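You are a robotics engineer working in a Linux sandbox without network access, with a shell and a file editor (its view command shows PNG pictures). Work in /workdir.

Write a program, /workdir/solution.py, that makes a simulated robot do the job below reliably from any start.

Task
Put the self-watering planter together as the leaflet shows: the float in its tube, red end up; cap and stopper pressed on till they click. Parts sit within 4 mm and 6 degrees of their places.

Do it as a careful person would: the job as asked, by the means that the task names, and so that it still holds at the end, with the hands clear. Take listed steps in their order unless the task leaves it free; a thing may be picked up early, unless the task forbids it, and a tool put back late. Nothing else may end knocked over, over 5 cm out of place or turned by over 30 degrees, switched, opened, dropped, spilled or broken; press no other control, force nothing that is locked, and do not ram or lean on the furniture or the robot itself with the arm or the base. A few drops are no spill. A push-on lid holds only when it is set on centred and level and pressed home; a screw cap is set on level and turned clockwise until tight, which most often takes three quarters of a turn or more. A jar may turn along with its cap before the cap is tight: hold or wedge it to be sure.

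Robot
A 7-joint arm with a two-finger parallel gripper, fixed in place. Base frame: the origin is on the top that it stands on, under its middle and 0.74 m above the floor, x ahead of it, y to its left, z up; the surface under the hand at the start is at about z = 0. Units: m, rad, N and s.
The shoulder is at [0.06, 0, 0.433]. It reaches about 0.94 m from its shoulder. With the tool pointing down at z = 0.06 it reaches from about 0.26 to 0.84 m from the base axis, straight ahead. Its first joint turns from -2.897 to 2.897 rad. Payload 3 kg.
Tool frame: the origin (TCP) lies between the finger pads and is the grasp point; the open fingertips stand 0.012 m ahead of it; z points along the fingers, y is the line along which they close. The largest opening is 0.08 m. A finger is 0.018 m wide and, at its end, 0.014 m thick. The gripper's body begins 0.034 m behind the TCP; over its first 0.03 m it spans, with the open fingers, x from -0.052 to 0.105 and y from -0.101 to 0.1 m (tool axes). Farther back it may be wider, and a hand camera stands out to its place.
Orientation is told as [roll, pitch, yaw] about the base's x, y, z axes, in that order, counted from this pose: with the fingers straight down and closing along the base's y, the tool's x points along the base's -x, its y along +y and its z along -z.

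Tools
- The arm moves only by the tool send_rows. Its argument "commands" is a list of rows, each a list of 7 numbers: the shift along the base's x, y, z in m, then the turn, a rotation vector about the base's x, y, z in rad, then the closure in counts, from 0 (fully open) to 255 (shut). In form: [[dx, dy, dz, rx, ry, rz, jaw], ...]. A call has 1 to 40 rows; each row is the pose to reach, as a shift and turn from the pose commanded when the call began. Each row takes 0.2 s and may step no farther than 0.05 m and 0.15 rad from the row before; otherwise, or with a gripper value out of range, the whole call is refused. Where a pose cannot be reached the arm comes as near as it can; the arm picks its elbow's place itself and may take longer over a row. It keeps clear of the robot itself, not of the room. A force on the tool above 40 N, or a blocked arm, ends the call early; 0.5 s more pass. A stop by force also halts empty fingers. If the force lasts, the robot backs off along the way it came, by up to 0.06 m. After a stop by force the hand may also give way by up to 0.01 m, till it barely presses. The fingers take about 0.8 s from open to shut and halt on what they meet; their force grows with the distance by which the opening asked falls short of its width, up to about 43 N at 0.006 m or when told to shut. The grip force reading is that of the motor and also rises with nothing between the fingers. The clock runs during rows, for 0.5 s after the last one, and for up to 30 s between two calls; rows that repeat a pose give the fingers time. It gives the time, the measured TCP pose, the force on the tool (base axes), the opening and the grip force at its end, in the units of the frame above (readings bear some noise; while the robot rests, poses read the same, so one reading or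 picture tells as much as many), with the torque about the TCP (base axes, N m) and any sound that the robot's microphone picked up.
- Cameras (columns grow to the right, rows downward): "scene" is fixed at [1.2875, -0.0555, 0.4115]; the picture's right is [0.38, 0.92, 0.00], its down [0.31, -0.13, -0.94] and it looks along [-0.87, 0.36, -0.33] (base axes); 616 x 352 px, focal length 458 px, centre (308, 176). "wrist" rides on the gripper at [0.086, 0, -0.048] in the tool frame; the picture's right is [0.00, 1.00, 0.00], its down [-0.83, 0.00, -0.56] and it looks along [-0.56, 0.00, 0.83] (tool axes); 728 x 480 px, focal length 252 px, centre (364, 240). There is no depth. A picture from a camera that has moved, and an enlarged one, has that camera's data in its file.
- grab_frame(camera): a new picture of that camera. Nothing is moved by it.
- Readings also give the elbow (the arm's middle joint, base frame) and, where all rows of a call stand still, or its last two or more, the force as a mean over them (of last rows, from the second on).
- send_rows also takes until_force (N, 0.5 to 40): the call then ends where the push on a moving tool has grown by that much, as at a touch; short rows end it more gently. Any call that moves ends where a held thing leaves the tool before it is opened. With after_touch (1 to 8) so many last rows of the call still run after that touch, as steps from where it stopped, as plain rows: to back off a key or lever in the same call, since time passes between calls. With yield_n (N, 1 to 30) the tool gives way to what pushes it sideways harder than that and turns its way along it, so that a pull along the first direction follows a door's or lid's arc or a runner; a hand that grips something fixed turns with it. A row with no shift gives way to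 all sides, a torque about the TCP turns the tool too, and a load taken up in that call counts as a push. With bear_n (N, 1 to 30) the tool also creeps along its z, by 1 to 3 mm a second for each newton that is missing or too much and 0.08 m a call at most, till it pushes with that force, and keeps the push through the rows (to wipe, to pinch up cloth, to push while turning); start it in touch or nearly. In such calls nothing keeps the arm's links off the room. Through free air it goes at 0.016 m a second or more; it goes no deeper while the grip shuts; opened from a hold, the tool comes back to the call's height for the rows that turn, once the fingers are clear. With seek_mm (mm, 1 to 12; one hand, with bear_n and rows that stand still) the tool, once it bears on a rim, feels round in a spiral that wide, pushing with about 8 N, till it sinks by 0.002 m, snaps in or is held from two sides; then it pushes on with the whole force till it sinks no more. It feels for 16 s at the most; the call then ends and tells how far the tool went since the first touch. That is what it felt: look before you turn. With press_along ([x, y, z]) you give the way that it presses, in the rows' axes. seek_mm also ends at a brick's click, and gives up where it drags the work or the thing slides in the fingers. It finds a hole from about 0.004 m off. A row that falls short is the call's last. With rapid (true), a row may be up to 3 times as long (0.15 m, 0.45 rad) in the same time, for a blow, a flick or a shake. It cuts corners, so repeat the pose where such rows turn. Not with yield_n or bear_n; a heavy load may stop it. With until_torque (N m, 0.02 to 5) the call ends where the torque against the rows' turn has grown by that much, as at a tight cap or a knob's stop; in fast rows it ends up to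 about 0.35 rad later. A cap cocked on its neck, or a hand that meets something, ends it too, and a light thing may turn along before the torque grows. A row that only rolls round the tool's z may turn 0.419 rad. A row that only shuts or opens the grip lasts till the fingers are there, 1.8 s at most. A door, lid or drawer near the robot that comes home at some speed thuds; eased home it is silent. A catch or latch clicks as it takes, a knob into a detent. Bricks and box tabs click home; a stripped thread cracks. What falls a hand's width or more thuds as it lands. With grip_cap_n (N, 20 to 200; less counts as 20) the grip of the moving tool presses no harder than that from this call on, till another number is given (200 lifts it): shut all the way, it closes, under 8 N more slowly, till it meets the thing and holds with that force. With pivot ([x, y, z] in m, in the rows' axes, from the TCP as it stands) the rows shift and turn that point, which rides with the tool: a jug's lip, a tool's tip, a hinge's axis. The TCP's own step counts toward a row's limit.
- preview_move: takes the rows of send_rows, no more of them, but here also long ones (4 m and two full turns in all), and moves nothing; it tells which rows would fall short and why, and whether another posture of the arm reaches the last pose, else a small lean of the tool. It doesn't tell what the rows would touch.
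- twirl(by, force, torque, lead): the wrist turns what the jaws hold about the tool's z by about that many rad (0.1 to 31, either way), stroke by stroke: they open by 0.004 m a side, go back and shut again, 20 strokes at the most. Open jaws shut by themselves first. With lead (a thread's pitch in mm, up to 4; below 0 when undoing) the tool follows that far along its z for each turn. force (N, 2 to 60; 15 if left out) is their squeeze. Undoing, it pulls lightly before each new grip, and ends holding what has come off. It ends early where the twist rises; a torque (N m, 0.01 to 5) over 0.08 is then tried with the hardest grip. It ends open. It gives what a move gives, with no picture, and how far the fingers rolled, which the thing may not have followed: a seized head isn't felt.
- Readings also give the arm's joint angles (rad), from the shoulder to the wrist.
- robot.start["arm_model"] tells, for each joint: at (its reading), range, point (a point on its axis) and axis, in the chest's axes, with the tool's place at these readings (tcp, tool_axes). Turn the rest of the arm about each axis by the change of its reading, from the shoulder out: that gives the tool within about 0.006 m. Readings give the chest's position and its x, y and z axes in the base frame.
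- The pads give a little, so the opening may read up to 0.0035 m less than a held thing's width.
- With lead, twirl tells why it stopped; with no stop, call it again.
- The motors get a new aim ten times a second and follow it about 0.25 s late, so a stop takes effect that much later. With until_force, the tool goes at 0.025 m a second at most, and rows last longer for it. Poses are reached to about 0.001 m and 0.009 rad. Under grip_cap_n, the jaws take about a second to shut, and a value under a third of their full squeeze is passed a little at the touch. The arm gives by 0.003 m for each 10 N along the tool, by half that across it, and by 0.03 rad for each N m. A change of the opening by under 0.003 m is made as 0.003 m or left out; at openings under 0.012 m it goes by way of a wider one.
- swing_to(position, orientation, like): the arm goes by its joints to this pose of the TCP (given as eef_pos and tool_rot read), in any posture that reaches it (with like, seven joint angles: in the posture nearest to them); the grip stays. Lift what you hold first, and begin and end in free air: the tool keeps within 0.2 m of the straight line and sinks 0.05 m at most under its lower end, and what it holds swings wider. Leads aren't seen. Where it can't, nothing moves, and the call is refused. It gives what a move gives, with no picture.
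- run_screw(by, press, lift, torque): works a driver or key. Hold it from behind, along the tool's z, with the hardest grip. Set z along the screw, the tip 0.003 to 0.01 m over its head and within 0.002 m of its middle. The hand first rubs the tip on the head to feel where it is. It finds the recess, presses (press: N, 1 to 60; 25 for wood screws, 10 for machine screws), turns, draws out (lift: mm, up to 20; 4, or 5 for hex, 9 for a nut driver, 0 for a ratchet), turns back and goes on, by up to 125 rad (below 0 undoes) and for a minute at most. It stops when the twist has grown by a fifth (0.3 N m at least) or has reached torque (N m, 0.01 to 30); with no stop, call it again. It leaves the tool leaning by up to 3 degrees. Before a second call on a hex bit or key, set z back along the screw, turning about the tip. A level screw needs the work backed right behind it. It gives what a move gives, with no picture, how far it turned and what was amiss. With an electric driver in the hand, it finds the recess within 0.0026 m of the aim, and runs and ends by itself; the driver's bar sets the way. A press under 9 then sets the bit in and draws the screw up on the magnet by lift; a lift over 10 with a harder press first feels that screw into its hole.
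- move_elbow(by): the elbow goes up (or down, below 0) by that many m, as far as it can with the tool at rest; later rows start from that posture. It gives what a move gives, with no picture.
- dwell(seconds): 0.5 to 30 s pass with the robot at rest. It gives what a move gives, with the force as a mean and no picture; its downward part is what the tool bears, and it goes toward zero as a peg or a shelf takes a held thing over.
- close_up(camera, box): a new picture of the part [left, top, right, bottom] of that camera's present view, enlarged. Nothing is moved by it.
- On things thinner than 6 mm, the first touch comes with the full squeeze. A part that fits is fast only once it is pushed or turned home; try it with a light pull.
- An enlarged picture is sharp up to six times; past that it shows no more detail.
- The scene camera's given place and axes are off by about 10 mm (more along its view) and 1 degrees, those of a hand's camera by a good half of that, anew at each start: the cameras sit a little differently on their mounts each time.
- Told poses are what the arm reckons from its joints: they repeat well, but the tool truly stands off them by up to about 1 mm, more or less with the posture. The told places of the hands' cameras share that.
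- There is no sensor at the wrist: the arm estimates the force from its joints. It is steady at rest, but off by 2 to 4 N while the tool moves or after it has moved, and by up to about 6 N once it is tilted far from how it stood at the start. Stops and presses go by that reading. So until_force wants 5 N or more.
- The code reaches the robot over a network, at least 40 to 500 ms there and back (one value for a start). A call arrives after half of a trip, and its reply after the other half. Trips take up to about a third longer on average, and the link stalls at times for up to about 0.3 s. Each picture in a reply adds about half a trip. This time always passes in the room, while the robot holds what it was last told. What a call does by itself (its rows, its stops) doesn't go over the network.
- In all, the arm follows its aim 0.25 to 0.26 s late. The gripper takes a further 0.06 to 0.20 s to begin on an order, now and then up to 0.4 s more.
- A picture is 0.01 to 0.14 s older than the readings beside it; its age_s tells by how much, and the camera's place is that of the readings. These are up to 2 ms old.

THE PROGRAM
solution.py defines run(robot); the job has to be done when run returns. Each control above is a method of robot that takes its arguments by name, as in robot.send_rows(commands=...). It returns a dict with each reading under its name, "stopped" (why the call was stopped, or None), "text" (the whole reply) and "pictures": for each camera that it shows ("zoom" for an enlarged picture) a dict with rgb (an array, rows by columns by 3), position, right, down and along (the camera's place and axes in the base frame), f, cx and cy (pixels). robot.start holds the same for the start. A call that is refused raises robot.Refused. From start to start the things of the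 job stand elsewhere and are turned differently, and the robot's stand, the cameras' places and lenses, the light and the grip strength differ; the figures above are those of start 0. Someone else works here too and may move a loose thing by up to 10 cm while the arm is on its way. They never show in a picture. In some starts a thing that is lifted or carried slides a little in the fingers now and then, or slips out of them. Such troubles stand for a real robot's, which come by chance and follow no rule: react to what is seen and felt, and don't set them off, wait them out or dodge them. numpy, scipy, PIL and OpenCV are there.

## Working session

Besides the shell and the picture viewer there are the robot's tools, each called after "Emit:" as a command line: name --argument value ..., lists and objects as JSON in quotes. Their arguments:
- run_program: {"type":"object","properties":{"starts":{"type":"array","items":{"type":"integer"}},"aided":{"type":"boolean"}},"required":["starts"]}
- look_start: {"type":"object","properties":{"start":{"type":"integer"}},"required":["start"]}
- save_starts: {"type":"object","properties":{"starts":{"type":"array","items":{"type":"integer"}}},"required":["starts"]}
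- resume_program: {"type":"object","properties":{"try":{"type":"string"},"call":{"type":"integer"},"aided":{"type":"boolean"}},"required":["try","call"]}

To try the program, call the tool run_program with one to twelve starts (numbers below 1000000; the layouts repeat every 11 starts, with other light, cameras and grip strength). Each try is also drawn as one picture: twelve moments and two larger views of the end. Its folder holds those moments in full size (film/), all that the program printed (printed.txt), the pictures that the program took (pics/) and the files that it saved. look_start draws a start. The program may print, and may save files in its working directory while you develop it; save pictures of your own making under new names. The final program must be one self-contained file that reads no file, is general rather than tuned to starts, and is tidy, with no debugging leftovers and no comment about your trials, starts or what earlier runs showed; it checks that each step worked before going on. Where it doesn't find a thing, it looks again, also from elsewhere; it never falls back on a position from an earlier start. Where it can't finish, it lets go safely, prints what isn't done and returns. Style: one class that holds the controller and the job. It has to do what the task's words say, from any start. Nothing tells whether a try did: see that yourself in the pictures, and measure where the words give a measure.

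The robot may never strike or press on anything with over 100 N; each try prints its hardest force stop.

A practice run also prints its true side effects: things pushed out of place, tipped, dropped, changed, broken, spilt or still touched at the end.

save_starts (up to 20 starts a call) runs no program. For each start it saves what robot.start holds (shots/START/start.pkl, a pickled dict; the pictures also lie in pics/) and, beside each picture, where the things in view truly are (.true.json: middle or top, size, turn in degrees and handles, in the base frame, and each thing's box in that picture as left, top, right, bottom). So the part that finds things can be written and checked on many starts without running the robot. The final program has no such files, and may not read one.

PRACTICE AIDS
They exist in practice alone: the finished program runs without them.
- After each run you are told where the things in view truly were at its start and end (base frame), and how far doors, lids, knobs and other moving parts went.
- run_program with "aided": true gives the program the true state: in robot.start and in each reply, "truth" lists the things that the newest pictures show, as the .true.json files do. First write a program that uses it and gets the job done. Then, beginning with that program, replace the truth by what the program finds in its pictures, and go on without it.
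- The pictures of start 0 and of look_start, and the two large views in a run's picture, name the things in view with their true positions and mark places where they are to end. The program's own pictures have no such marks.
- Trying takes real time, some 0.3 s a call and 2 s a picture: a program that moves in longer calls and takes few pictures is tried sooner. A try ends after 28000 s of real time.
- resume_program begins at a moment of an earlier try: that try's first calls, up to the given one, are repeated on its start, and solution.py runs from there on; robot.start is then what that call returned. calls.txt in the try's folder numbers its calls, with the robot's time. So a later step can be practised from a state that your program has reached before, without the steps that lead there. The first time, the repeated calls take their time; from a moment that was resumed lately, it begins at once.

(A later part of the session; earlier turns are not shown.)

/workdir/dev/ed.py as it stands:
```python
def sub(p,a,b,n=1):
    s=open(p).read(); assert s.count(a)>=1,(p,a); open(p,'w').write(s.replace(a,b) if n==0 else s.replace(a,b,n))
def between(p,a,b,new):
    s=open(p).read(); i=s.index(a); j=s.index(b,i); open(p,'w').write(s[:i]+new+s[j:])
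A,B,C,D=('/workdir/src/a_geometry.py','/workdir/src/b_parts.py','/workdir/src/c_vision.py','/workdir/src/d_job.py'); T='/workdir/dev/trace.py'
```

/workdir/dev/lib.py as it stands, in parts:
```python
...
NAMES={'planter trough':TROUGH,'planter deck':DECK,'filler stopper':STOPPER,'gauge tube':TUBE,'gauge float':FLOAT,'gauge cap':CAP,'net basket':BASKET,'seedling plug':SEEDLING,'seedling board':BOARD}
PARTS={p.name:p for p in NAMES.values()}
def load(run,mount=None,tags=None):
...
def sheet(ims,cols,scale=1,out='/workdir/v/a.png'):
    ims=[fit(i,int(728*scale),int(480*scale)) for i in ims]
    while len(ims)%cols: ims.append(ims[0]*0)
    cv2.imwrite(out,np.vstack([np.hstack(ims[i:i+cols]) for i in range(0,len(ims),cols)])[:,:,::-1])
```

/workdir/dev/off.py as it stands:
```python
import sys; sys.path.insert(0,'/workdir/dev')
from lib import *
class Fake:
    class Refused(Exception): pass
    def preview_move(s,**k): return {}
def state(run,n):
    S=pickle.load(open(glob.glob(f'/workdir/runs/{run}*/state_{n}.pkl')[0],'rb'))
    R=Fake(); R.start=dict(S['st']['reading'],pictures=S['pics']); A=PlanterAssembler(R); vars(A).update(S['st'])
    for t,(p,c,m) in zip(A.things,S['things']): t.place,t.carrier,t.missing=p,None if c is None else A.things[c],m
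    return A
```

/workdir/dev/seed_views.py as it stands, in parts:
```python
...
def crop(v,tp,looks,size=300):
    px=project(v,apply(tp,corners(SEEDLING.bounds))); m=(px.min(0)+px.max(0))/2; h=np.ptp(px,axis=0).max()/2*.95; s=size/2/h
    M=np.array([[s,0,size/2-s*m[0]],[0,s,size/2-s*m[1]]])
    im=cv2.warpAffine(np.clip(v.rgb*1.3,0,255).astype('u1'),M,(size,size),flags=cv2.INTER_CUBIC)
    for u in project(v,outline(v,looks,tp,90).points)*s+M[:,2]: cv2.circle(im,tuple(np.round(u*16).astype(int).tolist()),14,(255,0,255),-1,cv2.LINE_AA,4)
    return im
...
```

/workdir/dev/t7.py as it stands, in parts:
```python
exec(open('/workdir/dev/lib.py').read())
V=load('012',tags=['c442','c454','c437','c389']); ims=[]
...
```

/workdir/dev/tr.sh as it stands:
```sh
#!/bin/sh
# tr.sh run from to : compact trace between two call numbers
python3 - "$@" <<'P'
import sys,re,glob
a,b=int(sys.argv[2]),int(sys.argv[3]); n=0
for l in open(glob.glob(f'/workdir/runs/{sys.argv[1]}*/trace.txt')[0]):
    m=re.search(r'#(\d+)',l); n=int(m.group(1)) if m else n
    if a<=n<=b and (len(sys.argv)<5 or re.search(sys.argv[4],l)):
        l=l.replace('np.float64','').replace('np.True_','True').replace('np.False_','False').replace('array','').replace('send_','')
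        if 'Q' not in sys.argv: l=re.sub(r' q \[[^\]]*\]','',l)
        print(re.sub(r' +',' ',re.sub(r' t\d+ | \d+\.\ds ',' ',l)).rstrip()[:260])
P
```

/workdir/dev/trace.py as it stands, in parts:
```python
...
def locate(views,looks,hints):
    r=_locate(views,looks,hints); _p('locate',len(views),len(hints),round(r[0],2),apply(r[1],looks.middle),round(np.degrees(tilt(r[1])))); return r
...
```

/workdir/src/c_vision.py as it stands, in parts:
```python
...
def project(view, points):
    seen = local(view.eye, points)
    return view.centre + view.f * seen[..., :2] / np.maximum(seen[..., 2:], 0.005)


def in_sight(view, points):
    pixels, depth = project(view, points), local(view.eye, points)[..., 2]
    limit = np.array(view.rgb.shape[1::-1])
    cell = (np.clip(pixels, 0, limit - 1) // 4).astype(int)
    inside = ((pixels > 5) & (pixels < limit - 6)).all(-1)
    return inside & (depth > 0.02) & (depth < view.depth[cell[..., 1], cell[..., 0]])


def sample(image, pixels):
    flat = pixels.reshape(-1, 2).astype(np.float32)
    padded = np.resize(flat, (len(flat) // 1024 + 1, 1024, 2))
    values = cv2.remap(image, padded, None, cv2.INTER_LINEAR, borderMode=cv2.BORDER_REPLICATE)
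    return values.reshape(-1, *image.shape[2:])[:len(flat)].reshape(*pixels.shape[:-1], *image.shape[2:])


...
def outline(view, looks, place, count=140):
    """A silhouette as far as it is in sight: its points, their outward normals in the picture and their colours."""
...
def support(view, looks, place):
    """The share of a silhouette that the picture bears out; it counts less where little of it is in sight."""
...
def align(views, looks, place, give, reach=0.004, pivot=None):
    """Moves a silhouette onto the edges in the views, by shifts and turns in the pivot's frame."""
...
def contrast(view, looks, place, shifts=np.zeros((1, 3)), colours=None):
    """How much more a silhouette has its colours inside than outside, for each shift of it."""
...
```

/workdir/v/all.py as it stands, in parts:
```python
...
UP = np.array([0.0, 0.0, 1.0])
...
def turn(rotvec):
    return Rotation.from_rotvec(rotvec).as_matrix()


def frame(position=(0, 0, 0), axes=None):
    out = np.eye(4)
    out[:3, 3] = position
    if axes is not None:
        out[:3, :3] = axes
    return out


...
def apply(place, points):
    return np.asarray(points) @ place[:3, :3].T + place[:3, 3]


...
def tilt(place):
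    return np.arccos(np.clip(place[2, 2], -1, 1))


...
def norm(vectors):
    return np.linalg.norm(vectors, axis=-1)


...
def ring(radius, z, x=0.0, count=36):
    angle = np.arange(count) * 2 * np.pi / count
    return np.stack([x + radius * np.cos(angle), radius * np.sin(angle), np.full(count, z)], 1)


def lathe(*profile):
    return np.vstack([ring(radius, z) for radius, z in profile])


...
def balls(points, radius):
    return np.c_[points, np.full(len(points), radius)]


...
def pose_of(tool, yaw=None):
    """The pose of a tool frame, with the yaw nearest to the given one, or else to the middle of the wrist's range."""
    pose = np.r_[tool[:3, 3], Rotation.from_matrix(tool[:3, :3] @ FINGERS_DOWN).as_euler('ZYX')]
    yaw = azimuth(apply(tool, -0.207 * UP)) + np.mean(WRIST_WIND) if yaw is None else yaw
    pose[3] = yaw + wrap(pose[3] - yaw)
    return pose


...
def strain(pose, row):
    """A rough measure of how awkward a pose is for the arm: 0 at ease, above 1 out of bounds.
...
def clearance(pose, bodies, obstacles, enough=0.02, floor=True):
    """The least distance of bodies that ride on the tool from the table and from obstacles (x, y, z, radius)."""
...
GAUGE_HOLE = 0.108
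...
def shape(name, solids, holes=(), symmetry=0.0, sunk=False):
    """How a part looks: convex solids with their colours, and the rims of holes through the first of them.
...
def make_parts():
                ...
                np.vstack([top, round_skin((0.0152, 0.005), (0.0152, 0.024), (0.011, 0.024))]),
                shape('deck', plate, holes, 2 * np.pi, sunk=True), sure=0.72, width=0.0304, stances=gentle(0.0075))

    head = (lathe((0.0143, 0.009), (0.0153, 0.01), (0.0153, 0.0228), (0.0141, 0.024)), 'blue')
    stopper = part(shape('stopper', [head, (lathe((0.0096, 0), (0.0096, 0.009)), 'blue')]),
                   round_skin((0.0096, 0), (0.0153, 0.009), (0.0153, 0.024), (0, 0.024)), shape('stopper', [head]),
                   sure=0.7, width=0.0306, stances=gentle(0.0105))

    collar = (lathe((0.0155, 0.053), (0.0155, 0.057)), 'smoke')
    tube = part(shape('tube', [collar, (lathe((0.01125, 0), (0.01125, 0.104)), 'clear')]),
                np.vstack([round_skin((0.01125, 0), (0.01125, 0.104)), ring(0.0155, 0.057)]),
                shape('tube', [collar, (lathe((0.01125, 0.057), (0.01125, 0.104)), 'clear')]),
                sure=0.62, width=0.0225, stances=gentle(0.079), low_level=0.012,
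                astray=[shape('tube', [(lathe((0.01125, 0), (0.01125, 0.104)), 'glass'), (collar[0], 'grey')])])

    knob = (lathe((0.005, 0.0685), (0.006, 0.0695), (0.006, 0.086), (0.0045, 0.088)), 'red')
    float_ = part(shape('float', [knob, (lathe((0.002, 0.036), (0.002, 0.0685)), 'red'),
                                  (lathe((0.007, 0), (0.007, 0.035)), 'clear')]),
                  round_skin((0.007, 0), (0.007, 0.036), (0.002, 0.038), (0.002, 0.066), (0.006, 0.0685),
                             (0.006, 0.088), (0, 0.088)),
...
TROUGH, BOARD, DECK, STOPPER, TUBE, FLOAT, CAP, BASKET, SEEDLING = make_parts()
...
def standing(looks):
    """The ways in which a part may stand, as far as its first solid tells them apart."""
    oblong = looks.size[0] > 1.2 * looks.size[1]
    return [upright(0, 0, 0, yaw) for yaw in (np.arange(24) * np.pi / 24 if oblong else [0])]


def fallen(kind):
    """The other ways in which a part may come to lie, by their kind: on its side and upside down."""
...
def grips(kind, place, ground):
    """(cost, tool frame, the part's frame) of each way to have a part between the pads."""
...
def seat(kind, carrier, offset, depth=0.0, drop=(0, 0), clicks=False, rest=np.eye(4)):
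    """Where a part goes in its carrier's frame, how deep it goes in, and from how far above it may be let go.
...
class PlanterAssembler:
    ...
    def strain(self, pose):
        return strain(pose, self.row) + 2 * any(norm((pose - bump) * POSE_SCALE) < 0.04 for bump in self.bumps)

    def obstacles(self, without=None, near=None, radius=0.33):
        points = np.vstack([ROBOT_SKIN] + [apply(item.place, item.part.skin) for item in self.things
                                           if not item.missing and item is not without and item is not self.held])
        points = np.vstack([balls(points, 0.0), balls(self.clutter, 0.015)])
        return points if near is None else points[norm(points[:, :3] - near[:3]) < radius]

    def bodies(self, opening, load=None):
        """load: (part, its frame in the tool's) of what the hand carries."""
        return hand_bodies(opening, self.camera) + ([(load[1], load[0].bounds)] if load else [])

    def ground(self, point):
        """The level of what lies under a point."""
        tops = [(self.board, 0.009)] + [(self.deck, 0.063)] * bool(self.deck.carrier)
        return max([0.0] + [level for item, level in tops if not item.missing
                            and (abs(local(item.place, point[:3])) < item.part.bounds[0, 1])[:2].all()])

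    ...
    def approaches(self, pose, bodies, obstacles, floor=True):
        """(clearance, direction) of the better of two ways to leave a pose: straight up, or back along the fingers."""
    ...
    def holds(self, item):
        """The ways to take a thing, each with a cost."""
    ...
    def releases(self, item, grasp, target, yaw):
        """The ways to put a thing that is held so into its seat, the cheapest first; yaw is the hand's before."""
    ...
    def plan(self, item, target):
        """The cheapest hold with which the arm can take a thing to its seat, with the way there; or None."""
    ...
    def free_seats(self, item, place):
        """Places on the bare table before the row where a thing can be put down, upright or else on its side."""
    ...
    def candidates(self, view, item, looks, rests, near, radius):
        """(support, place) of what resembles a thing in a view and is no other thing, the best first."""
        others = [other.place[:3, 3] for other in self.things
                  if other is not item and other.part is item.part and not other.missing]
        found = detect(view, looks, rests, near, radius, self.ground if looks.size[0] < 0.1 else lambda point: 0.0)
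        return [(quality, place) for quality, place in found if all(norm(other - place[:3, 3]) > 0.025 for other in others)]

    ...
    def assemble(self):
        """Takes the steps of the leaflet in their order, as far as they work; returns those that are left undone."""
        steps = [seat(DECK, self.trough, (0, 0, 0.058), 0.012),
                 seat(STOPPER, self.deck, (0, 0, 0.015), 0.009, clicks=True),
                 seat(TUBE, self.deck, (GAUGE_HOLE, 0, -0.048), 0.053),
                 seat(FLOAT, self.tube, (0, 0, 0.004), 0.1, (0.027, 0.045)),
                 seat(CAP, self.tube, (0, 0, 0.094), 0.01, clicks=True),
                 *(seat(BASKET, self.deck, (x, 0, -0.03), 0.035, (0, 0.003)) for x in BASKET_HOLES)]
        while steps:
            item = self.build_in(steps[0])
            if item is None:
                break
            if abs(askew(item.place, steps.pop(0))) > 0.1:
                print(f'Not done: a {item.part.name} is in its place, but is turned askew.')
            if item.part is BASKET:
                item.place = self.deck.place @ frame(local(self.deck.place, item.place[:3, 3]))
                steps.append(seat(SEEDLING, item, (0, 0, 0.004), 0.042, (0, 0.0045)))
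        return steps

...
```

```bash
cd /workdir; dev/tr.sh 029_start6 100 152 | grep -v off | grep -v preview | sed 's/q \[[^]]*\]//' | cut -c1-170 | tail -42; python3 - <<'EOF'
import pickle
print([e['tag'] for e in pickle.load(open('/workdir/runs/029_start6/log.pkl','rb')) if 100<int(e['tag'][1:])<175])
EOF
```

```text
 #107 [0.364 0.317 0.243] [0.26 0.4 0. ] gap 0.0796 F [0.9, 0.0, -1.6]
 #109 [0.471 0.294 0.223] [0.26 0.4 0. ] gap 0.0796 F [0.4, 1.7, -1.3]
 #112 [0.376 0.287 0.234] [ 0.52 -0.01 -0. ] gap 0.0796 F [-0.3, 0.2, -0.3]
 #115 [0.374 0.285 0.234] [ 2.62 0.01 -0. ] gap 0.0796 F [0.6, 1.4, -1.0]
locate 3 6 0.62 [0.371 0.286 0.078] 86
find #116 (True, 'tube@[0.371 0.286 0.078] err[-2. -0.8 3.1] tilt85.9/90')
plan #117 ('tube', (([ 0.412, 0.278, 0.081, 2.947, -0.8 , 0. ]), 0.04, ([0., 0., 1.]), (3.3)))
 #118 [0.374 0.285 0.234] [ 2.62 0.01 -0. ] gap 0.0406 F [0.6, 1.4, -1.0]
 #119 [0.412 0.278 0.136] [ 2.94 -0.8 0. ] gap 0.0406 F [1.3, 0.4, -1.0]
refresh #120 ['tube']
 #121 [0.414 0.279 0.136] [ 2.96 -0.8 0. ] gap 0.0406 F [1.8, 0.6, -1.5]
 #122 [0.415 0.279 0.081] [ 2.96 -0.79 0. ] gap 0.0406 F [0.4, 0.0, -2.4] 7
between_fingers #123 (False, 'tube@[0.373 0.287 0.078] err[ 0.5 -0.5 3.1] tilt85.9/90')
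 #124 [0.415 0.279 0.082] [ 2.96 -0.79 0. ] gap 0.0406 F [0.4, 0.0, -2.5]
 #125 [0.415 0.279 0.146] [ 2.96 -0.79 0. ] gap 0.0406 F [0.5, -0.5, -1.9]
 #126 [0.415 0.279 0.146] [ 2.96 -0.79 0. ] gap 0.0796 F [0.4, -0.5, -1.9]
 #128 [0.313 0.302 0.223] [ 2.88 0.4 -0.01] gap 0.0796 F [2.6, 2.9, 0.1]
 #131 [0.362 0.287 0.233] [2.61 0. 0. ] gap 0.0796 F [0.1, 1.9, -1.5]
 #134 [0.366 0.288 0.234] [0.52 0. 0. ] gap 0.0796 F [0.6, 0.9, 0.5]
locate 3 8 0.66 [0.365 0.287 0.078] 86
find #135 (True, 'tube@[0.365 0.287 0.078] err[-8.1 0.1 3.1] tilt85.9/90')
plan #136 ('tube', (([ 0.406, 0.279, 0.081, -0.198, 0.8 , -0. ]), 0.04, ([0., 0., 1.]), (3.29)))
 #137 [0.366 0.288 0.234] [0.53 0. 0. ] gap 0.0406 F [0.5, 0.9, 0.4]
 #138 [0.406 0.279 0.136] [-0.2 0.8 0. ] gap 0.0406 F [-1.1, 0.2, -2.2]
refresh #139 ['tube']
 #140 [0.406 0.279 0.136] [-0.19 0.8 0. ] gap 0.0406 F [-0.3, -0.2, -1.8]
 #141 [0.407 0.279 0.081] [-0.19 0.8 0. ] gap 0.0406 F [0.7, 2.4, -1.9] 7
between_fingers #142 (True, 'tube@[0.365 0.287 0.078] err[-7.9 0.4 3.1] tilt85.9/90')
 #143 [0.407 0.279 0.081] [-0.19 0.79 -0. ] gap 0.0222 F [-0.1, 1.7, -1.6]
 #144 [0.406 0.279 0.116] [-0.2 0.8 0. ] gap 0.0222 F [-0.1, 1.1, -3.5]
pick #144 (True, 'tube', '')
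 #146 [0.411 0.278 0.182] [ 0.71 -0.7 -0. ] gap 0.0222 F [1.0, -1.3, -1.0]
sight_load #147 ('tube@[0.411 0.279 0.14 ] err[-2.5 -1.8 -6.9] tilt1.1/176', (0.13))
sight_planter #147 (True, 'deck@[0.305 0.301 0.07 ] err[0.4 1.4 0.5] dyaw-0.7 tilt0.0/0')
 #148 [0.41 0.278 0.162] [ 0.72 -0.72 -0.01] gap 0.0222 F [1.7, 0.4, -3.0]
 #149 [0.41 0.278 0.107] [ 0.71 -0.72 0. ] gap 0.0222 F [0.1, 0.2, 0.8] 6 row 27: touch
lower #149 (True, 'tube', ([-0.1, -0.3, 2.5]), 0, ([ 0.71, -0.72, -0. ]))
 #150 [0.41 0.278 0.107] [ 0.71 -0.72 0. ] gap 0.0293 F [0.2, 0.3, 0.2]
 #151 [0.41 0.278 0.172] [ 0.71 -0.72 0. ] gap 0.0293 F [1.8, 0.8, -0.3]
insert #151 (True, 'tube')
inspect #152 (True, 'tube@[0.411 0.279 0.062] err[-1.9 -0.8 -8.5] tilt0.0/180', ([-0. , -0.3, 0. ]))
STEP #152 float
['c106', 'c110', 'c113', 'c116', 'c120', 'c123', 'c129', 'c132', 'c135', 'c139', 'c142', 'c147', 'c152', 'c156', 'c159', 'c166', 'c170', 'c173']
```

```bash
cd /workdir; cat > dev/crop.py <<'EOF'
exec(open('/workdir/dev/lib.py').read())
# crop.py run name size(m) cols call...  raw crops round the true thing
run,name,size,cols=sys.argv[1],sys.argv[2],float(sys.argv[3]),int(sys.argv[4]); tags=['c'+t for t in sys.argv[5:]]
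V=load(run,tags=tags); ims=[]
for t in tags:
    v=V[t]; T=[x for x in v.truth if NAMES.get(x['name']) is PARTS[name.rstrip('01')]]; c=np.array(T[int(name[-1]) if name[-1] in '01' else 0]['centre'])
    u=project(v,c); s=size*v.f/norm(v.eye[:3,3]-c); k=728/s
    im=cv2.warpAffine(np.clip(v.rgb,0,255).astype('u1'),np.array([[k,0,364-k*u[0]],[0,k,240-k*u[1]]]),(728,480),flags=cv2.INTER_CUBIC); cv2.putText(im,t,(5,35),0,1.2,(255,0,0),2); ims.append(im)
sheet(ims,cols,min(0.8,1.7/cols))
EOF
python3 dev/crop.py 029_start6 tube 0.2 3 129 132 135 139 147 152
```

```text
(no output)
```

View /workdir/v/a.png

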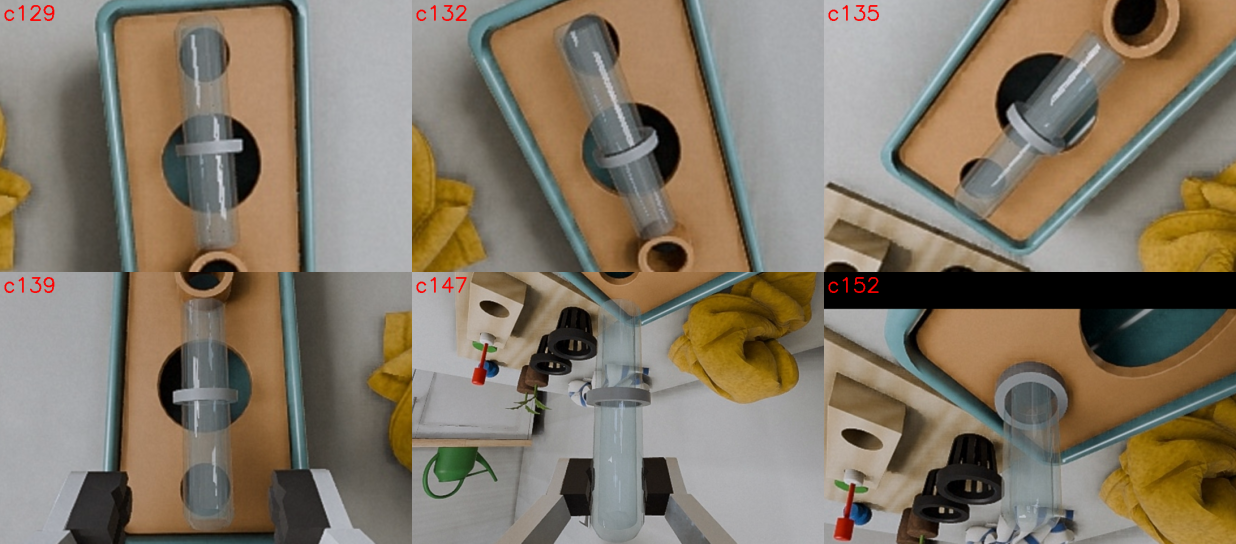

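```bash
cd /workdir; cat > dev/t22.py <<'EOF'
from lib import *
G=TUBE.astray[0]
V=load('029_start6',tags=['c110','c113','c116','c129','c132','c135','c120','c139']); vs=list(V.values())
T=[x for x in vs[0].truth if x['name']=='gauge tube'][0]; print(T)
ims=[]
for s in (1,-1):
    p=frame(T['centre'],turn(UP*-0.19)@turn([0,s*np.pi/2,0]))@frame(-0.052*UP)
    q=align(vs[:6],G,p,(0.004,0.004,0.004,0.05,0.05,0.05),0.003); print(s,apply(q,TUBE.middle),q[:3,2],[round(support(v,G,q),2) for v in vs])
    for t in ('c129','c135','c139'):
        v=V[t]; u=project(v,np.array(T['centre'])); k=728/(0.2*v.f/norm(v.eye[:3,3]-T['centre']))
        im=cv2.warpAffine(np.clip(v.rgb,0,255).astype('u1'),np.array([[k,0,364-k*u[0]],[0,k,240-k*u[1]]]),(728,480),flags=cv2.INTER_CUBIC)
        for w in project(v,outline(v,G,q).points): cv2.circle(im,tuple(((w-u)*k+[364,240]).round().astype(int).tolist()),1,(255,0,255),-1)
        ims.append(im[:,150:580])
cv2.imwrite('/workdir/v/a.png',np.vstack([np.hstack(ims[:3]),np.hstack(ims[3:])])[:,:,::-1])
EOF
cd dev; python3 t22.py
```

```text
{'name': 'gauge tube', 'centre': [0.373, 0.287, 0.075], 'size': [0.031, 0.029, 0.104], 'yaw': -100.0, 'tilt': 90, 'foot_top_z': [0.056, 0.094]}
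1 [0.371 0.286 0.076] [ 0.981 -0.189  0.043] [np.float64(0.67), np.float64(0.56), np.float64(0.61), np.float64(0.48), np.float64(0.52), np.float64(0.62), np.float64(0.66), np.float64(0.47)]
-1 [0.372 0.286 0.075] [-0.982  0.187  0.035] [np.float64(0.67), np.float64(0.46), np.float64(0.75), np.float64(0.47), np.float64(0.61), np.float64(0.73), np.float64(0.45), np.float64(0.52)]
```

View /workdir/v/a.png

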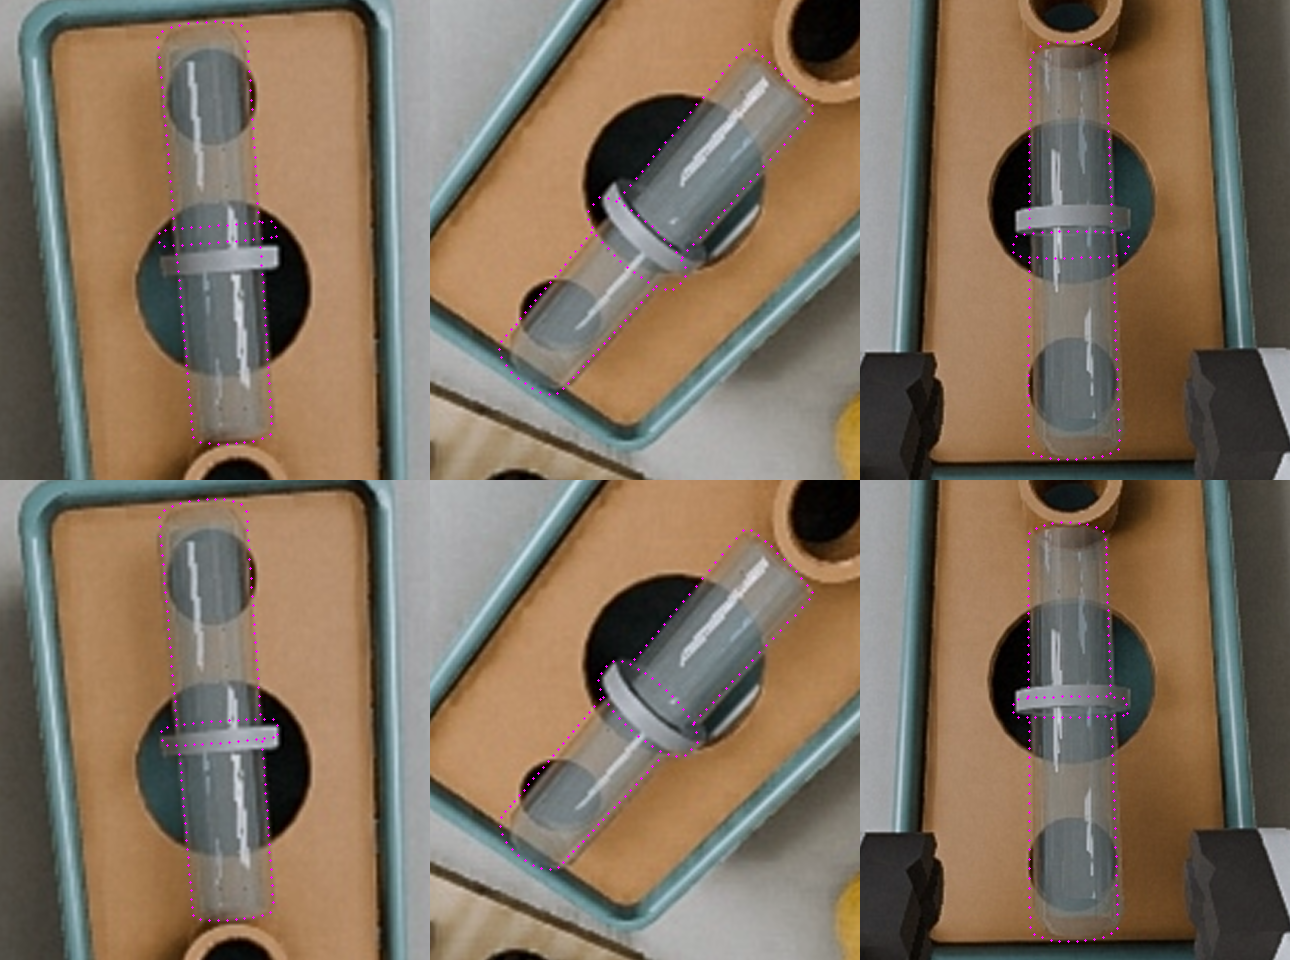

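```bash
cd /workdir; cat > dev/t23.py <<'EOF'
from lib import *
V=load('027_start8'); c=np.array([0.2835,0.385,0.015])
vs=[v for t,v in V.items() if int(t[1:])>160 and in_sight(v,c[None])[0] and norm(v.eye[:3,3]-c)<0.34]
p=frame(c,turn(UP*-0.025)@turn([0,1.5,0]))@frame(-0.052*UP)
V2=load('029_start6',tags=['c110','c113','c116','c129','c132','c135','c120','c139']); p2=frame([0.373,0.287,0.075],turn(UP*-0.19)@turn([0,-np.pi/2,0]))@frame(-0.052*UP)
for vs,p in ((vs,p),(list(V2.values()),p2)):
  G=TUBE.astray[0]; C=shape('c',[(lathe((0.0155,0.053),(0.0155,0.057)),'grey')])
  q=align(vs,G,p,(0.004,0.004,0.004,0.05,0.05,0.05),0.003); q=align(vs,C,q,(0,0,0.004,0,0,0),0.003,q)
  print('centre',apply(q,TUBE.middle),len(vs))
  s=np.arange(-0.008,0.113,0.0005); prof=0
  for v in vs:
    if norm(np.cross(q[:3,2],apply(q,TUBE.middle)-v.eye[:3,3]))/norm(apply(q,TUBE.middle)-v.eye[:3,3])<0.9: continue
    side=np.cross(q[:3,2],apply(q,TUBE.middle)-v.eye[:3,3]); side/=norm(side)
    P=q[:3,3]+s[:,None,None]*q[:3,2]+np.linspace(-0.018,0.018,73)[None,:,None]*side
    prof=np.concatenate([prof,sample(v.rgb,project(v,P))],1) if not np.isscalar(prof) else sample(v.rgb,project(v,P))
  im=cv2.resize(np.clip(prof,0,255).astype('u1'),None,fx=2,fy=2,interpolation=cv2.INTER_CUBIC)
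  for z in (0,0.053,0.057,0.104): y=int((z+0.008)/0.0005*2+1); im[y,::6]=(255,0,255)
  globals().setdefault('O',[]).append(im)
cv2.imwrite('/workdir/v/a.png',np.hstack(O)[:,:1500,::-1])
EOF
cd dev; python3 t23.py
```

```text
centre [0.284 0.385 0.015] 13
centre [0.371 0.287 0.075] 8
```

View /workdir/v/a.png

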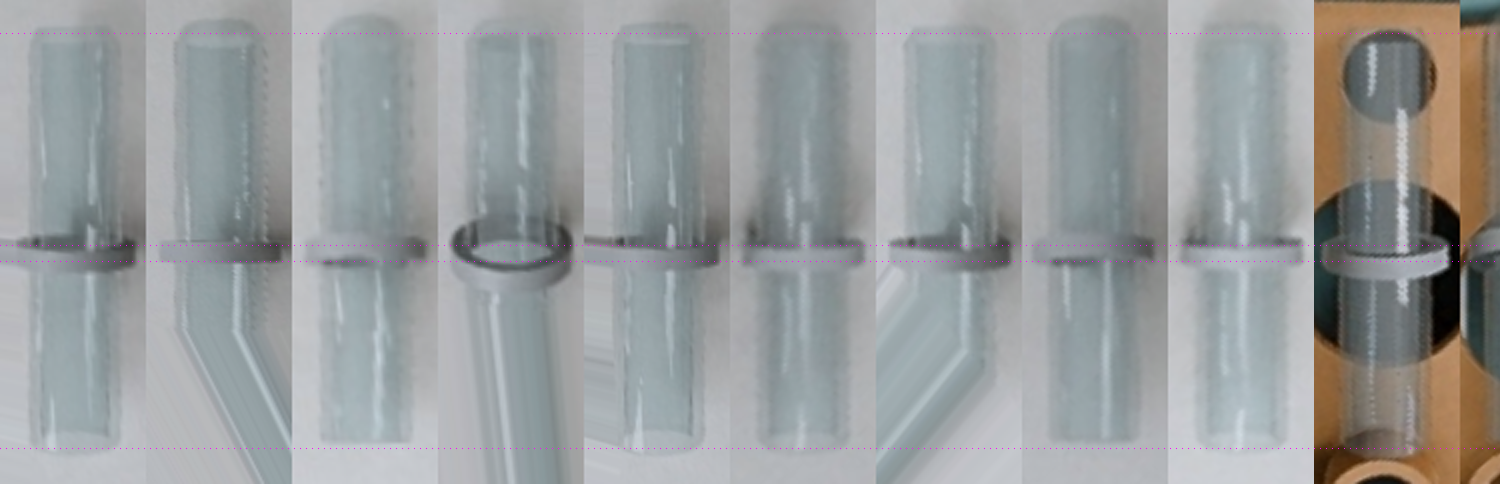

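```bash
cd /workdir; cat > /tmp/e.py <<'EOF'
exec(open('dev/ed.py').read())
sub(B,"lathe((0.0155, 0.053), (0.0155, 0.057)), 'smoke')","lathe((0.0155, 0.0535), (0.0155, 0.0585)), 'smoke')")
sub(B,"ring(0.0155, 0.057)]","ring(0.0155, 0.056)]")
sub(B,"lathe((0.01125, 0.057), (0.01125, 0.104))","lathe((0.01125, 0.0585), (0.01125, 0.104))")
sub(D,"(GAUGE_HOLE, 0, -0.048), 0.053","(GAUGE_HOLE, 0, -0.0485), 0.0535")
EOF
python3 /tmp/e.py; cat > dev/t24.py <<'EOF'
from off import *
G=TUBE.astray[0]
for run,n,sets,c in (('029_start6',92,(('c110','c113','c116'),('c129','c132','c135')),[0.373,0.287,0]),('027_start8',145,(('c168','c186','c231'),('c192','c198','c201'),('c222','c186','c210')),[0.28,0.385,0])):
  A=state(run,n)
  for tags in sets:
    V=load(run,tags=tags); vs=[V[t] for t in tags]
    H=[e for rests in (standing(TUBE),*fallen(TUBE)) for e in A.candidates(vs[0],A.tube,G,rests,np.array(c),0.05) if e[0]>0.25]
    H.sort(key=lambda e:-e[0]); 
    for q,p in H[:5]:
        f=align(vs,G,p,(0.005,0.005,0,0,0,0.1),0.006); g=align(vs,G,f,(0.004,0.004,0.004,.1,.1,.1),0.003)
        print('  ',*[(apply(x,TUBE.middle),x[:3,2].round(2),round(np.mean([support(v,G,x) for v in vs]),2),round(np.mean([contrast(v,G,x)[0] for v in vs]),2)) for x in (f,g)])
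    q,p=locate(vs,G,[h[1] for h in H]); print(round(q,2),apply(p,TUBE.middle),p[:3,2])
EOF
cd dev; python3 t24.py | sed 's/np.float64//g; s/array//g; s/[(),]//g'
```

```text
   [0.376 0.285 0.078] [-0.98  0.19  0.07] 0.55 0.44 [0.376 0.286 0.077] [-0.98  0.19  0.07] 0.56 0.45
   [0.37  0.286 0.078] [ 0.98 -0.19  0.07] 0.58 0.5 [0.37  0.287 0.077] [ 0.98 -0.19  0.03] 0.63 0.52
   [0.357 0.289 0.078] [ 0.98 -0.19  0.07] 0.43 0.38 [0.358 0.289 0.079] [ 0.98 -0.19  0.  ] 0.47 0.36
   [0.424 0.276 0.078] [ 0.98 -0.21  0.07] 0.35 0.22 [0.424 0.276 0.077] [ 0.98 -0.21  0.02] 0.38 0.22
   [0.401 0.288 0.115] [0. 0. 1.] 0.31 0.17 [0.401 0.288 0.115] [-0.01  0.01  1.  ] 0.32 0.16
0.58 [0.37  0.286 0.078] [ 0.979 -0.193  0.071]
   [0.365 0.287 0.078] [-0.98  0.18  0.07] 0.56 0.51 [0.365 0.287 0.077] [-0.98  0.18  0.09] 0.59 0.52
   [0.371 0.286 0.078] [ 0.98 -0.2   0.07] 0.55 0.51 [0.37  0.287 0.076] [ 0.97 -0.2   0.1 ] 0.54 0.54
   [0.357 0.289 0.078] [ 0.98 -0.19  0.07] 0.52 0.42 [0.358 0.289 0.078] [ 0.98 -0.18 -0.01] 0.52 0.46
   [0.422 0.274 0.078] [ 0.96 -0.27  0.07] 0.37 0.24 [0.423 0.274 0.076] [ 0.96 -0.26  0.06] 0.38 0.27
   [0.387 0.287 0.015] [-0.97  0.22  0.07] 0.24 0.11 [0.387 0.287 0.014] [-0.97  0.22  0.07] 0.24 0.11
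0.6 [0.37  0.288 0.064] [-0.974  0.167  0.155]
   [0.282 0.385 0.015] [ 1.   -0.02  0.07] 0.76 0.38 [0.282 0.385 0.015] [ 1.   -0.02  0.08] 0.77 0.38
   [0.283 0.385 0.015] [-1.   -0.02  0.07] 0.52 0.33 [0.283 0.385 0.016] [-1.    0.   -0.01] 0.58 0.34
   [0.292 0.385 0.015] [ 1.   -0.02  0.07] 0.49 0.3 [0.291 0.385 0.016] [ 1.   -0.02  0.08] 0.53 0.31
   [0.269 0.385 0.015] [ 1.   -0.02  0.07] 0.5 0.3 [0.269 0.385 0.014] [ 1.   -0.02  0.07] 0.48 0.3
0.76 [0.282 0.385 0.015] [ 0.997 -0.022  0.071]
   [0.283 0.385 0.015] [ 1.   -0.03  0.07] 0.71 0.32 [0.283 0.385 0.015] [ 1.   -0.03  0.08] 0.69 0.32
   [0.283 0.385 0.015] [-1.   -0.03  0.07] 0.44 0.24 [0.284 0.385 0.015] [-1.   -0.02  0.04] 0.44 0.27
0.71 [0.283 0.385 0.015] [ 0.997 -0.029  0.071]
   [0.283 0.385 0.015] [ 1.   -0.02  0.07] 0.68 0.31 [0.282 0.385 0.014] [ 0.99 -0.02  0.11] 0.75 0.35
   [0.289 0.384 0.015] [-1.    0.02  0.07] 0.53 0.32 [0.289 0.384 0.015] [-1.    0.02  0.09] 0.52 0.31
   [0.271 0.385 0.015] [ 1.   -0.01  0.07] 0.46 0.3 [0.27  0.385 0.011] [ 0.99 -0.02  0.12] 0.52 0.34
   [0.276 0.385 0.015] [-1.    0.02  0.07] 0.45 0.3 [0.276 0.384 0.014] [-1.    0.01  0.01] 0.47 0.31
   [0.301 0.384 0.015] [ 1.   -0.01  0.07] 0.43 0.27 [0.3   0.384 0.013] [ 1.   -0.02  0.07] 0.47 0.28
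0.68 [0.283 0.385 0.015] [ 0.997 -0.017  0.071]
```

```bash
cd /workdir; cat > dev/t25.py <<'EOF'
from off import *
import collections
def at(run,n,call):
    """state at step n with the places as logged at the first picture after call"""
    A=state(run,n); L=pickle.load(open(glob.glob(f'/workdir/runs/{run}*/log.pkl')[0],'rb'))
    e=next((e for e in L if int(e['tag'][1:])>call),L[-1])
    for t,(_,p) in zip(A.things,e['places']): t.place=p
    return A
def why(A,item,target):
    kind=item.part; obstacles=A.obstacles(None,item.place[:3,3]); rooms=[]
    for price,tool,place in grips(kind,item.place,A.ground(apply(item.place,kind.middle))):
        pose=pose_of(tool); rooms.append((round(pose[3],1),round(pose[4],1),round(A.strain(pose),1),round(1e3*A.approaches(pose,A.bodies(kind.width+0.009),obstacles)[0],1),round(1e3*clearance(pose,A.bodies(kind.width+0.009),balls(apply(item.place,kind.skin),0)),1)))
    H=A.holds(item); print(kind.name,apply(item.place,kind.middle),item.place[:3,2],'grips',len(rooms),'holds',len(H))
    if len(rooms)<90: print('  ',' '.join('%.1f/%.1f:s%.1f,r%.0f,o%.0f'%r for r in rooms[::2]))
    for tg in [target]+A.free_seats(item,item.place):
        t0=time.time(); n=sum(bool(A.releases(item,h.grasp,tg,0)) for h in H[::max(1,len(H)//10)]); p=A.plan(item,tg); print('   seat',tg.offset[:2,3],round(tilt(tg.rest),1),'rel',n,'plan',p and (p.pose[3:],p.release.pose[3:],round(p.cost,1)),round(time.time()-t0))
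if __name__=='__main__':
    A=at('029_start0',378,432); it=[t for t in A.things if t.part is BASKET and tilt(t.place)>1][0]; why(A,it,seat(BASKET,A.deck,(0.056,0,-0.03),0.035,(0,0.003)))
    A=at('029_start0',469,559); it=[t for t in A.things if t.part is SEEDLING and tilt(t.place)>1][0]; bk=[t for t in A.things if t.part is BASKET and t.carrier][0]; why(A,it,seat(SEEDLING,bk,(0,0,0.004),0.042,(0,0.0045)))
    A=at('029_start6',68,92); why(A,A.stopper,seat(STOPPER,A.deck,(0,0,0.015),0.009,clicks=True))
    A=at('029_start10',1149,1173); it=[t for t in A.things if t.part is SEEDLING and tilt(t.place)>1][0]; bk=[t for t in A.things if t.part is BASKET and t.carrier][0]; why(A,it,seat(SEEDLING,bk,(0,0,0.004),0.042,(0,0.0045)))
EOF
cd dev; python3 t25.py| sed 's/np.float64//g; s/array//g'
```

```text
basket [0.669 0.3   0.034] [ 0.935 -0.234  0.267] grips 38 holds 0
   -0.2/-0.9:s0.0,r-20,o-15 -0.2/-0.7:s0.0,r-9,o3 -0.2/-0.5:s0.0,r-12,o4 -0.2/-0.3:s0.0,r-8,o4 -0.2/-0.1:s0.0,r-6,o4 -0.2/0.1:s0.0,r-6,o4 -0.2/0.3:s0.5,r-6,o4 -0.2/0.5:s1.2,r-10,o4 -0.2/0.7:s1.9,r-18,o4 -0.2/0.9:s2.6,r-17,o4 2.9/-0.8:s2.2,r-17,o-3 2.9/-0.6:s1.5,r-14,o4 2.9/-0.4:s0.8,r-8,o4 2.9/-0.2:s0.2,r-8,o4 2.9/0.0:s0.0,r-11,o4 2.9/0.2:s0.0,r-7,o4 2.9/0.4:s0.0,r-7,o4 2.9/0.6:s0.0,r-7,o4 2.9/0.8:s0.0,r-12,o-0
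   seat [0.056 0.   ] 0.0 rel 0 plan None 0
   seat [0.517 0.089] 0.0 rel 0 plan None 0
   seat [0.592 0.089] 0.0 rel 0 plan None 0
   seat [0.517 0.089] 1.3 rel 0 plan None 0
   seat [0.592 0.089] 1.3 rel 0 plan None 0
   seat [0.517 0.089] 1.3 rel 0 plan None 0
   seat [0.592 0.089] 1.3 rel 0 plan None 0
seedling [0.744 0.293 0.029] [-0.267 -0.957  0.114] grips 72 holds 0
   4.4/-0.8:s2.8,r-18,o-18 4.4/-0.6:s2.1,r-18,o1 -1.8/-0.4:s1.5,r-13,o4 -1.8/-0.2:s1.3,r-4,o4 -1.8/-0.0:s1.2,r-1,o4 -1.8/0.2:s1.1,r-3,o3 -1.8/0.4:s1.1,r-3,o-1 -1.8/0.6:s1.0,r-7,o-7 -1.8/0.8:s0.9,r-8,o-8 1.3/-0.9:s0.0,r-19,o-19 1.3/-0.7:s0.0,r-8,o-8 1.3/-0.5:s0.0,r-5,o-5 1.3/-0.3:s0.0,r-3,o4 1.3/-0.1:s0.3,r-2,o4 1.3/0.1:s0.7,r-2,o4 1.3/0.3:s1.3,r-7,o4 1.3/0.5:s1.8,r-17,o4 1.3/0.7:s2.4,r-17,o2 4.4/-0.8:s3.1,r-21,o-21 4.4/-0.6:s2.5,r-18,o-2 4.4/-0.4:s1.9,r-17,o5 -1.8/-0.2:s1.4,r-10,o5 -1.8/-0.0:s1.3,r-8,o5 -1.8/0.2:s1.2,r-5,o2 -1.8/0.4:s1.1,r-10,o-10 -1.8/0.6:s1.0,r-13,o-13 -1.8/0.8:s1.0,r-10,o-10 1.3/-0.9:s0.0,r-22,o-22 1.3/-0.7:s0.0,r-9,o-3 1.3/-0.5:s0.0,r-8,o5 1.3/-0.3:s0.2,r-6,o5 1.3/-0.1:s0.6,r-4,o5 1.3/0.1:s1.0,r-10,o5 1.3/0.3:s1.6,r-13,o5 1.3/0.5:s2.2,r-18,o5 1.3/0.7:s2.8,r-17,o5
   seat [0. 0.] 0.0 rel 0 plan None 0
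   seat [0.518 0.089] 0.0 rel 0 plan None 0
   seat [0.593 0.089] 0.0 rel 0 plan None 0
   seat [0.518 0.089] 1.6 rel 0 plan None 0
   seat [0.593 0.089] 1.6 rel 0 plan None 0
   seat [0.518 0.089] 1.6 rel 0 plan None 0
   seat [0.593 0.089] 1.6 rel 0 plan None 0
stopper [0.753 0.241 0.024] [0.833 0.553 0.011] grips 36 holds 0
   0.6/-0.8:s0.0,r-24,o-24 0.6/-0.6:s0.0,r-17,o-4 0.6/-0.4:s0.0,r-17,o4 0.6/-0.2:s0.0,r-12,o4 0.6/-0.0:s0.3,r-8,o4 0.6/0.2:s1.0,r-10,o4 0.6/0.4:s1.8,r-14,o4 0.6/0.6:s2.6,r-13,o4 0.6/0.8:s3.4,r-8,o4 3.7/-0.9:s3.8,r-26,o-26 3.7/-0.7:s3.0,r-12,o-6 3.7/-0.5:s2.2,r-14,o4 3.7/-0.3:s1.4,r-14,o4 3.7/-0.1:s0.6,r-9,o4 3.7/0.1:s0.5,r-9,o4 3.7/0.3:s0.5,r-15,o4 3.7/0.5:s0.5,r-17,o4 3.7/0.7:s0.5,r-17,o4
   seat [0. 0.] 0.0 rel 0 plan None 0
   seat [0.53  0.083] 0.0 rel 0 plan None 0
   seat [0.455 0.083] 0.0 rel 0 plan None 0
   seat [0.53  0.083] 1.6 rel 0 plan None 0
   seat [0.455 0.083] 1.6 rel 0 plan None 0
   seat [0.53  0.083] 1.6 rel 0 plan None 0
   seat [0.455 0.083] 1.6 rel 0 plan None 0
seedling [0.691 0.305 0.029] [-0.97  -0.219  0.104] grips 72 holds 4
   3.4/-0.8:s2.9,r-18,o-18 3.4/-0.6:s2.1,r-5,o2 3.4/-0.4:s1.3,r-4,o4 3.4/-0.2:s0.5,r-9,o4 3.4/-0.0:s0.0,r-10,o4 3.4/0.2:s0.0,r-10,o2 3.4/0.4:s0.0,r-7,o-1 3.4/0.6:s0.0,r-7,o-7 3.4/0.8:s0.0,r-8,o-8 0.2/-0.9:s0.0,r-21,o-21 0.2/-0.7:s0.0,r-8,o-8 0.2/-0.5:s0.0,r-6,o-5 0.2/-0.3:s0.0,r-8,o4 0.2/-0.1:s0.0,r-10,o4 0.2/0.1:s0.1,r-10,o4 0.2/0.3:s0.9,r-8,o4 0.2/0.5:s1.7,r0,o4 0.2/0.7:s2.5,r1,o2 3.4/-0.8:s3.4,r-22,o-21 3.4/-0.6:s2.5,r-9,o-1 3.4/-0.4:s1.7,r-11,o5 3.4/-0.2:s0.9,r-10,o5 3.4/-0.0:s0.2,r-4,o5 3.4/0.2:s0.0,r-10,o2 3.4/0.4:s0.0,r-10,o-10 3.4/0.6:s0.0,r-13,o-13 3.4/0.8:s0.0,r-10,o-10 0.2/-0.9:s0.0,r-24,o-24 0.2/-0.7:s0.0,r-9,o-4 0.2/-0.5:s0.0,r-10,o5 0.2/-0.3:s0.0,r-10,o5 0.2/-0.1:s0.0,r-9,o5 0.2/0.1:s0.6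,r2,o5 0.2/0.3:s1.3,r5,o5 0.2/0.5:s2.1,r5,o5 0.2/0.7:s3.0,r-18,o5
   seat [0. 0.] 0.0 rel 0 plan None 1
   seat [0.497 0.091] 0.0 rel 0 plan None 1
   seat [0.572 0.091] 0.0 rel 0 plan None 1
   seat [0.497 0.091] 1.6 rel 0 plan None 1
   seat [0.572 0.091] 1.6 rel 0 plan None 1
   seat [0.497 0.091] 1.6 rel 0 plan None 1
   seat [0.572 0.091] 1.6 rel 0 plan None 1
```

```bash
cd /workdir; ls; wc -l src/*.py dev/trace.py; cat mk.sh; cat dev/drops.txt; cat dev/resume.txt
```

```text
__pycache__
dev
mk.sh
mont.py
pics
runs
shots
solution.py
src
src_025
start0
v
  253 src/a_geometry.py
  180 src/b_parts.py
  399 src/c_vision.py
  819 src/d_job.py
  113 dev/trace.py
 1764 total
#!/bin/sh
cd /workdir
if [ "$1" = final ]; then cat src/*.py > solution.py; else cat src/*.py dev/trace.py > solution.py; fi
python3 -m py_compile solution.py && wc -l solution.py
dict(deck=[R()],stopper=[R()],tube=[R()],float=[R()],cap=[R()],basket=[R()],seedling=[R()])
/workdir/runs/027_start8/state_145.pkl
```

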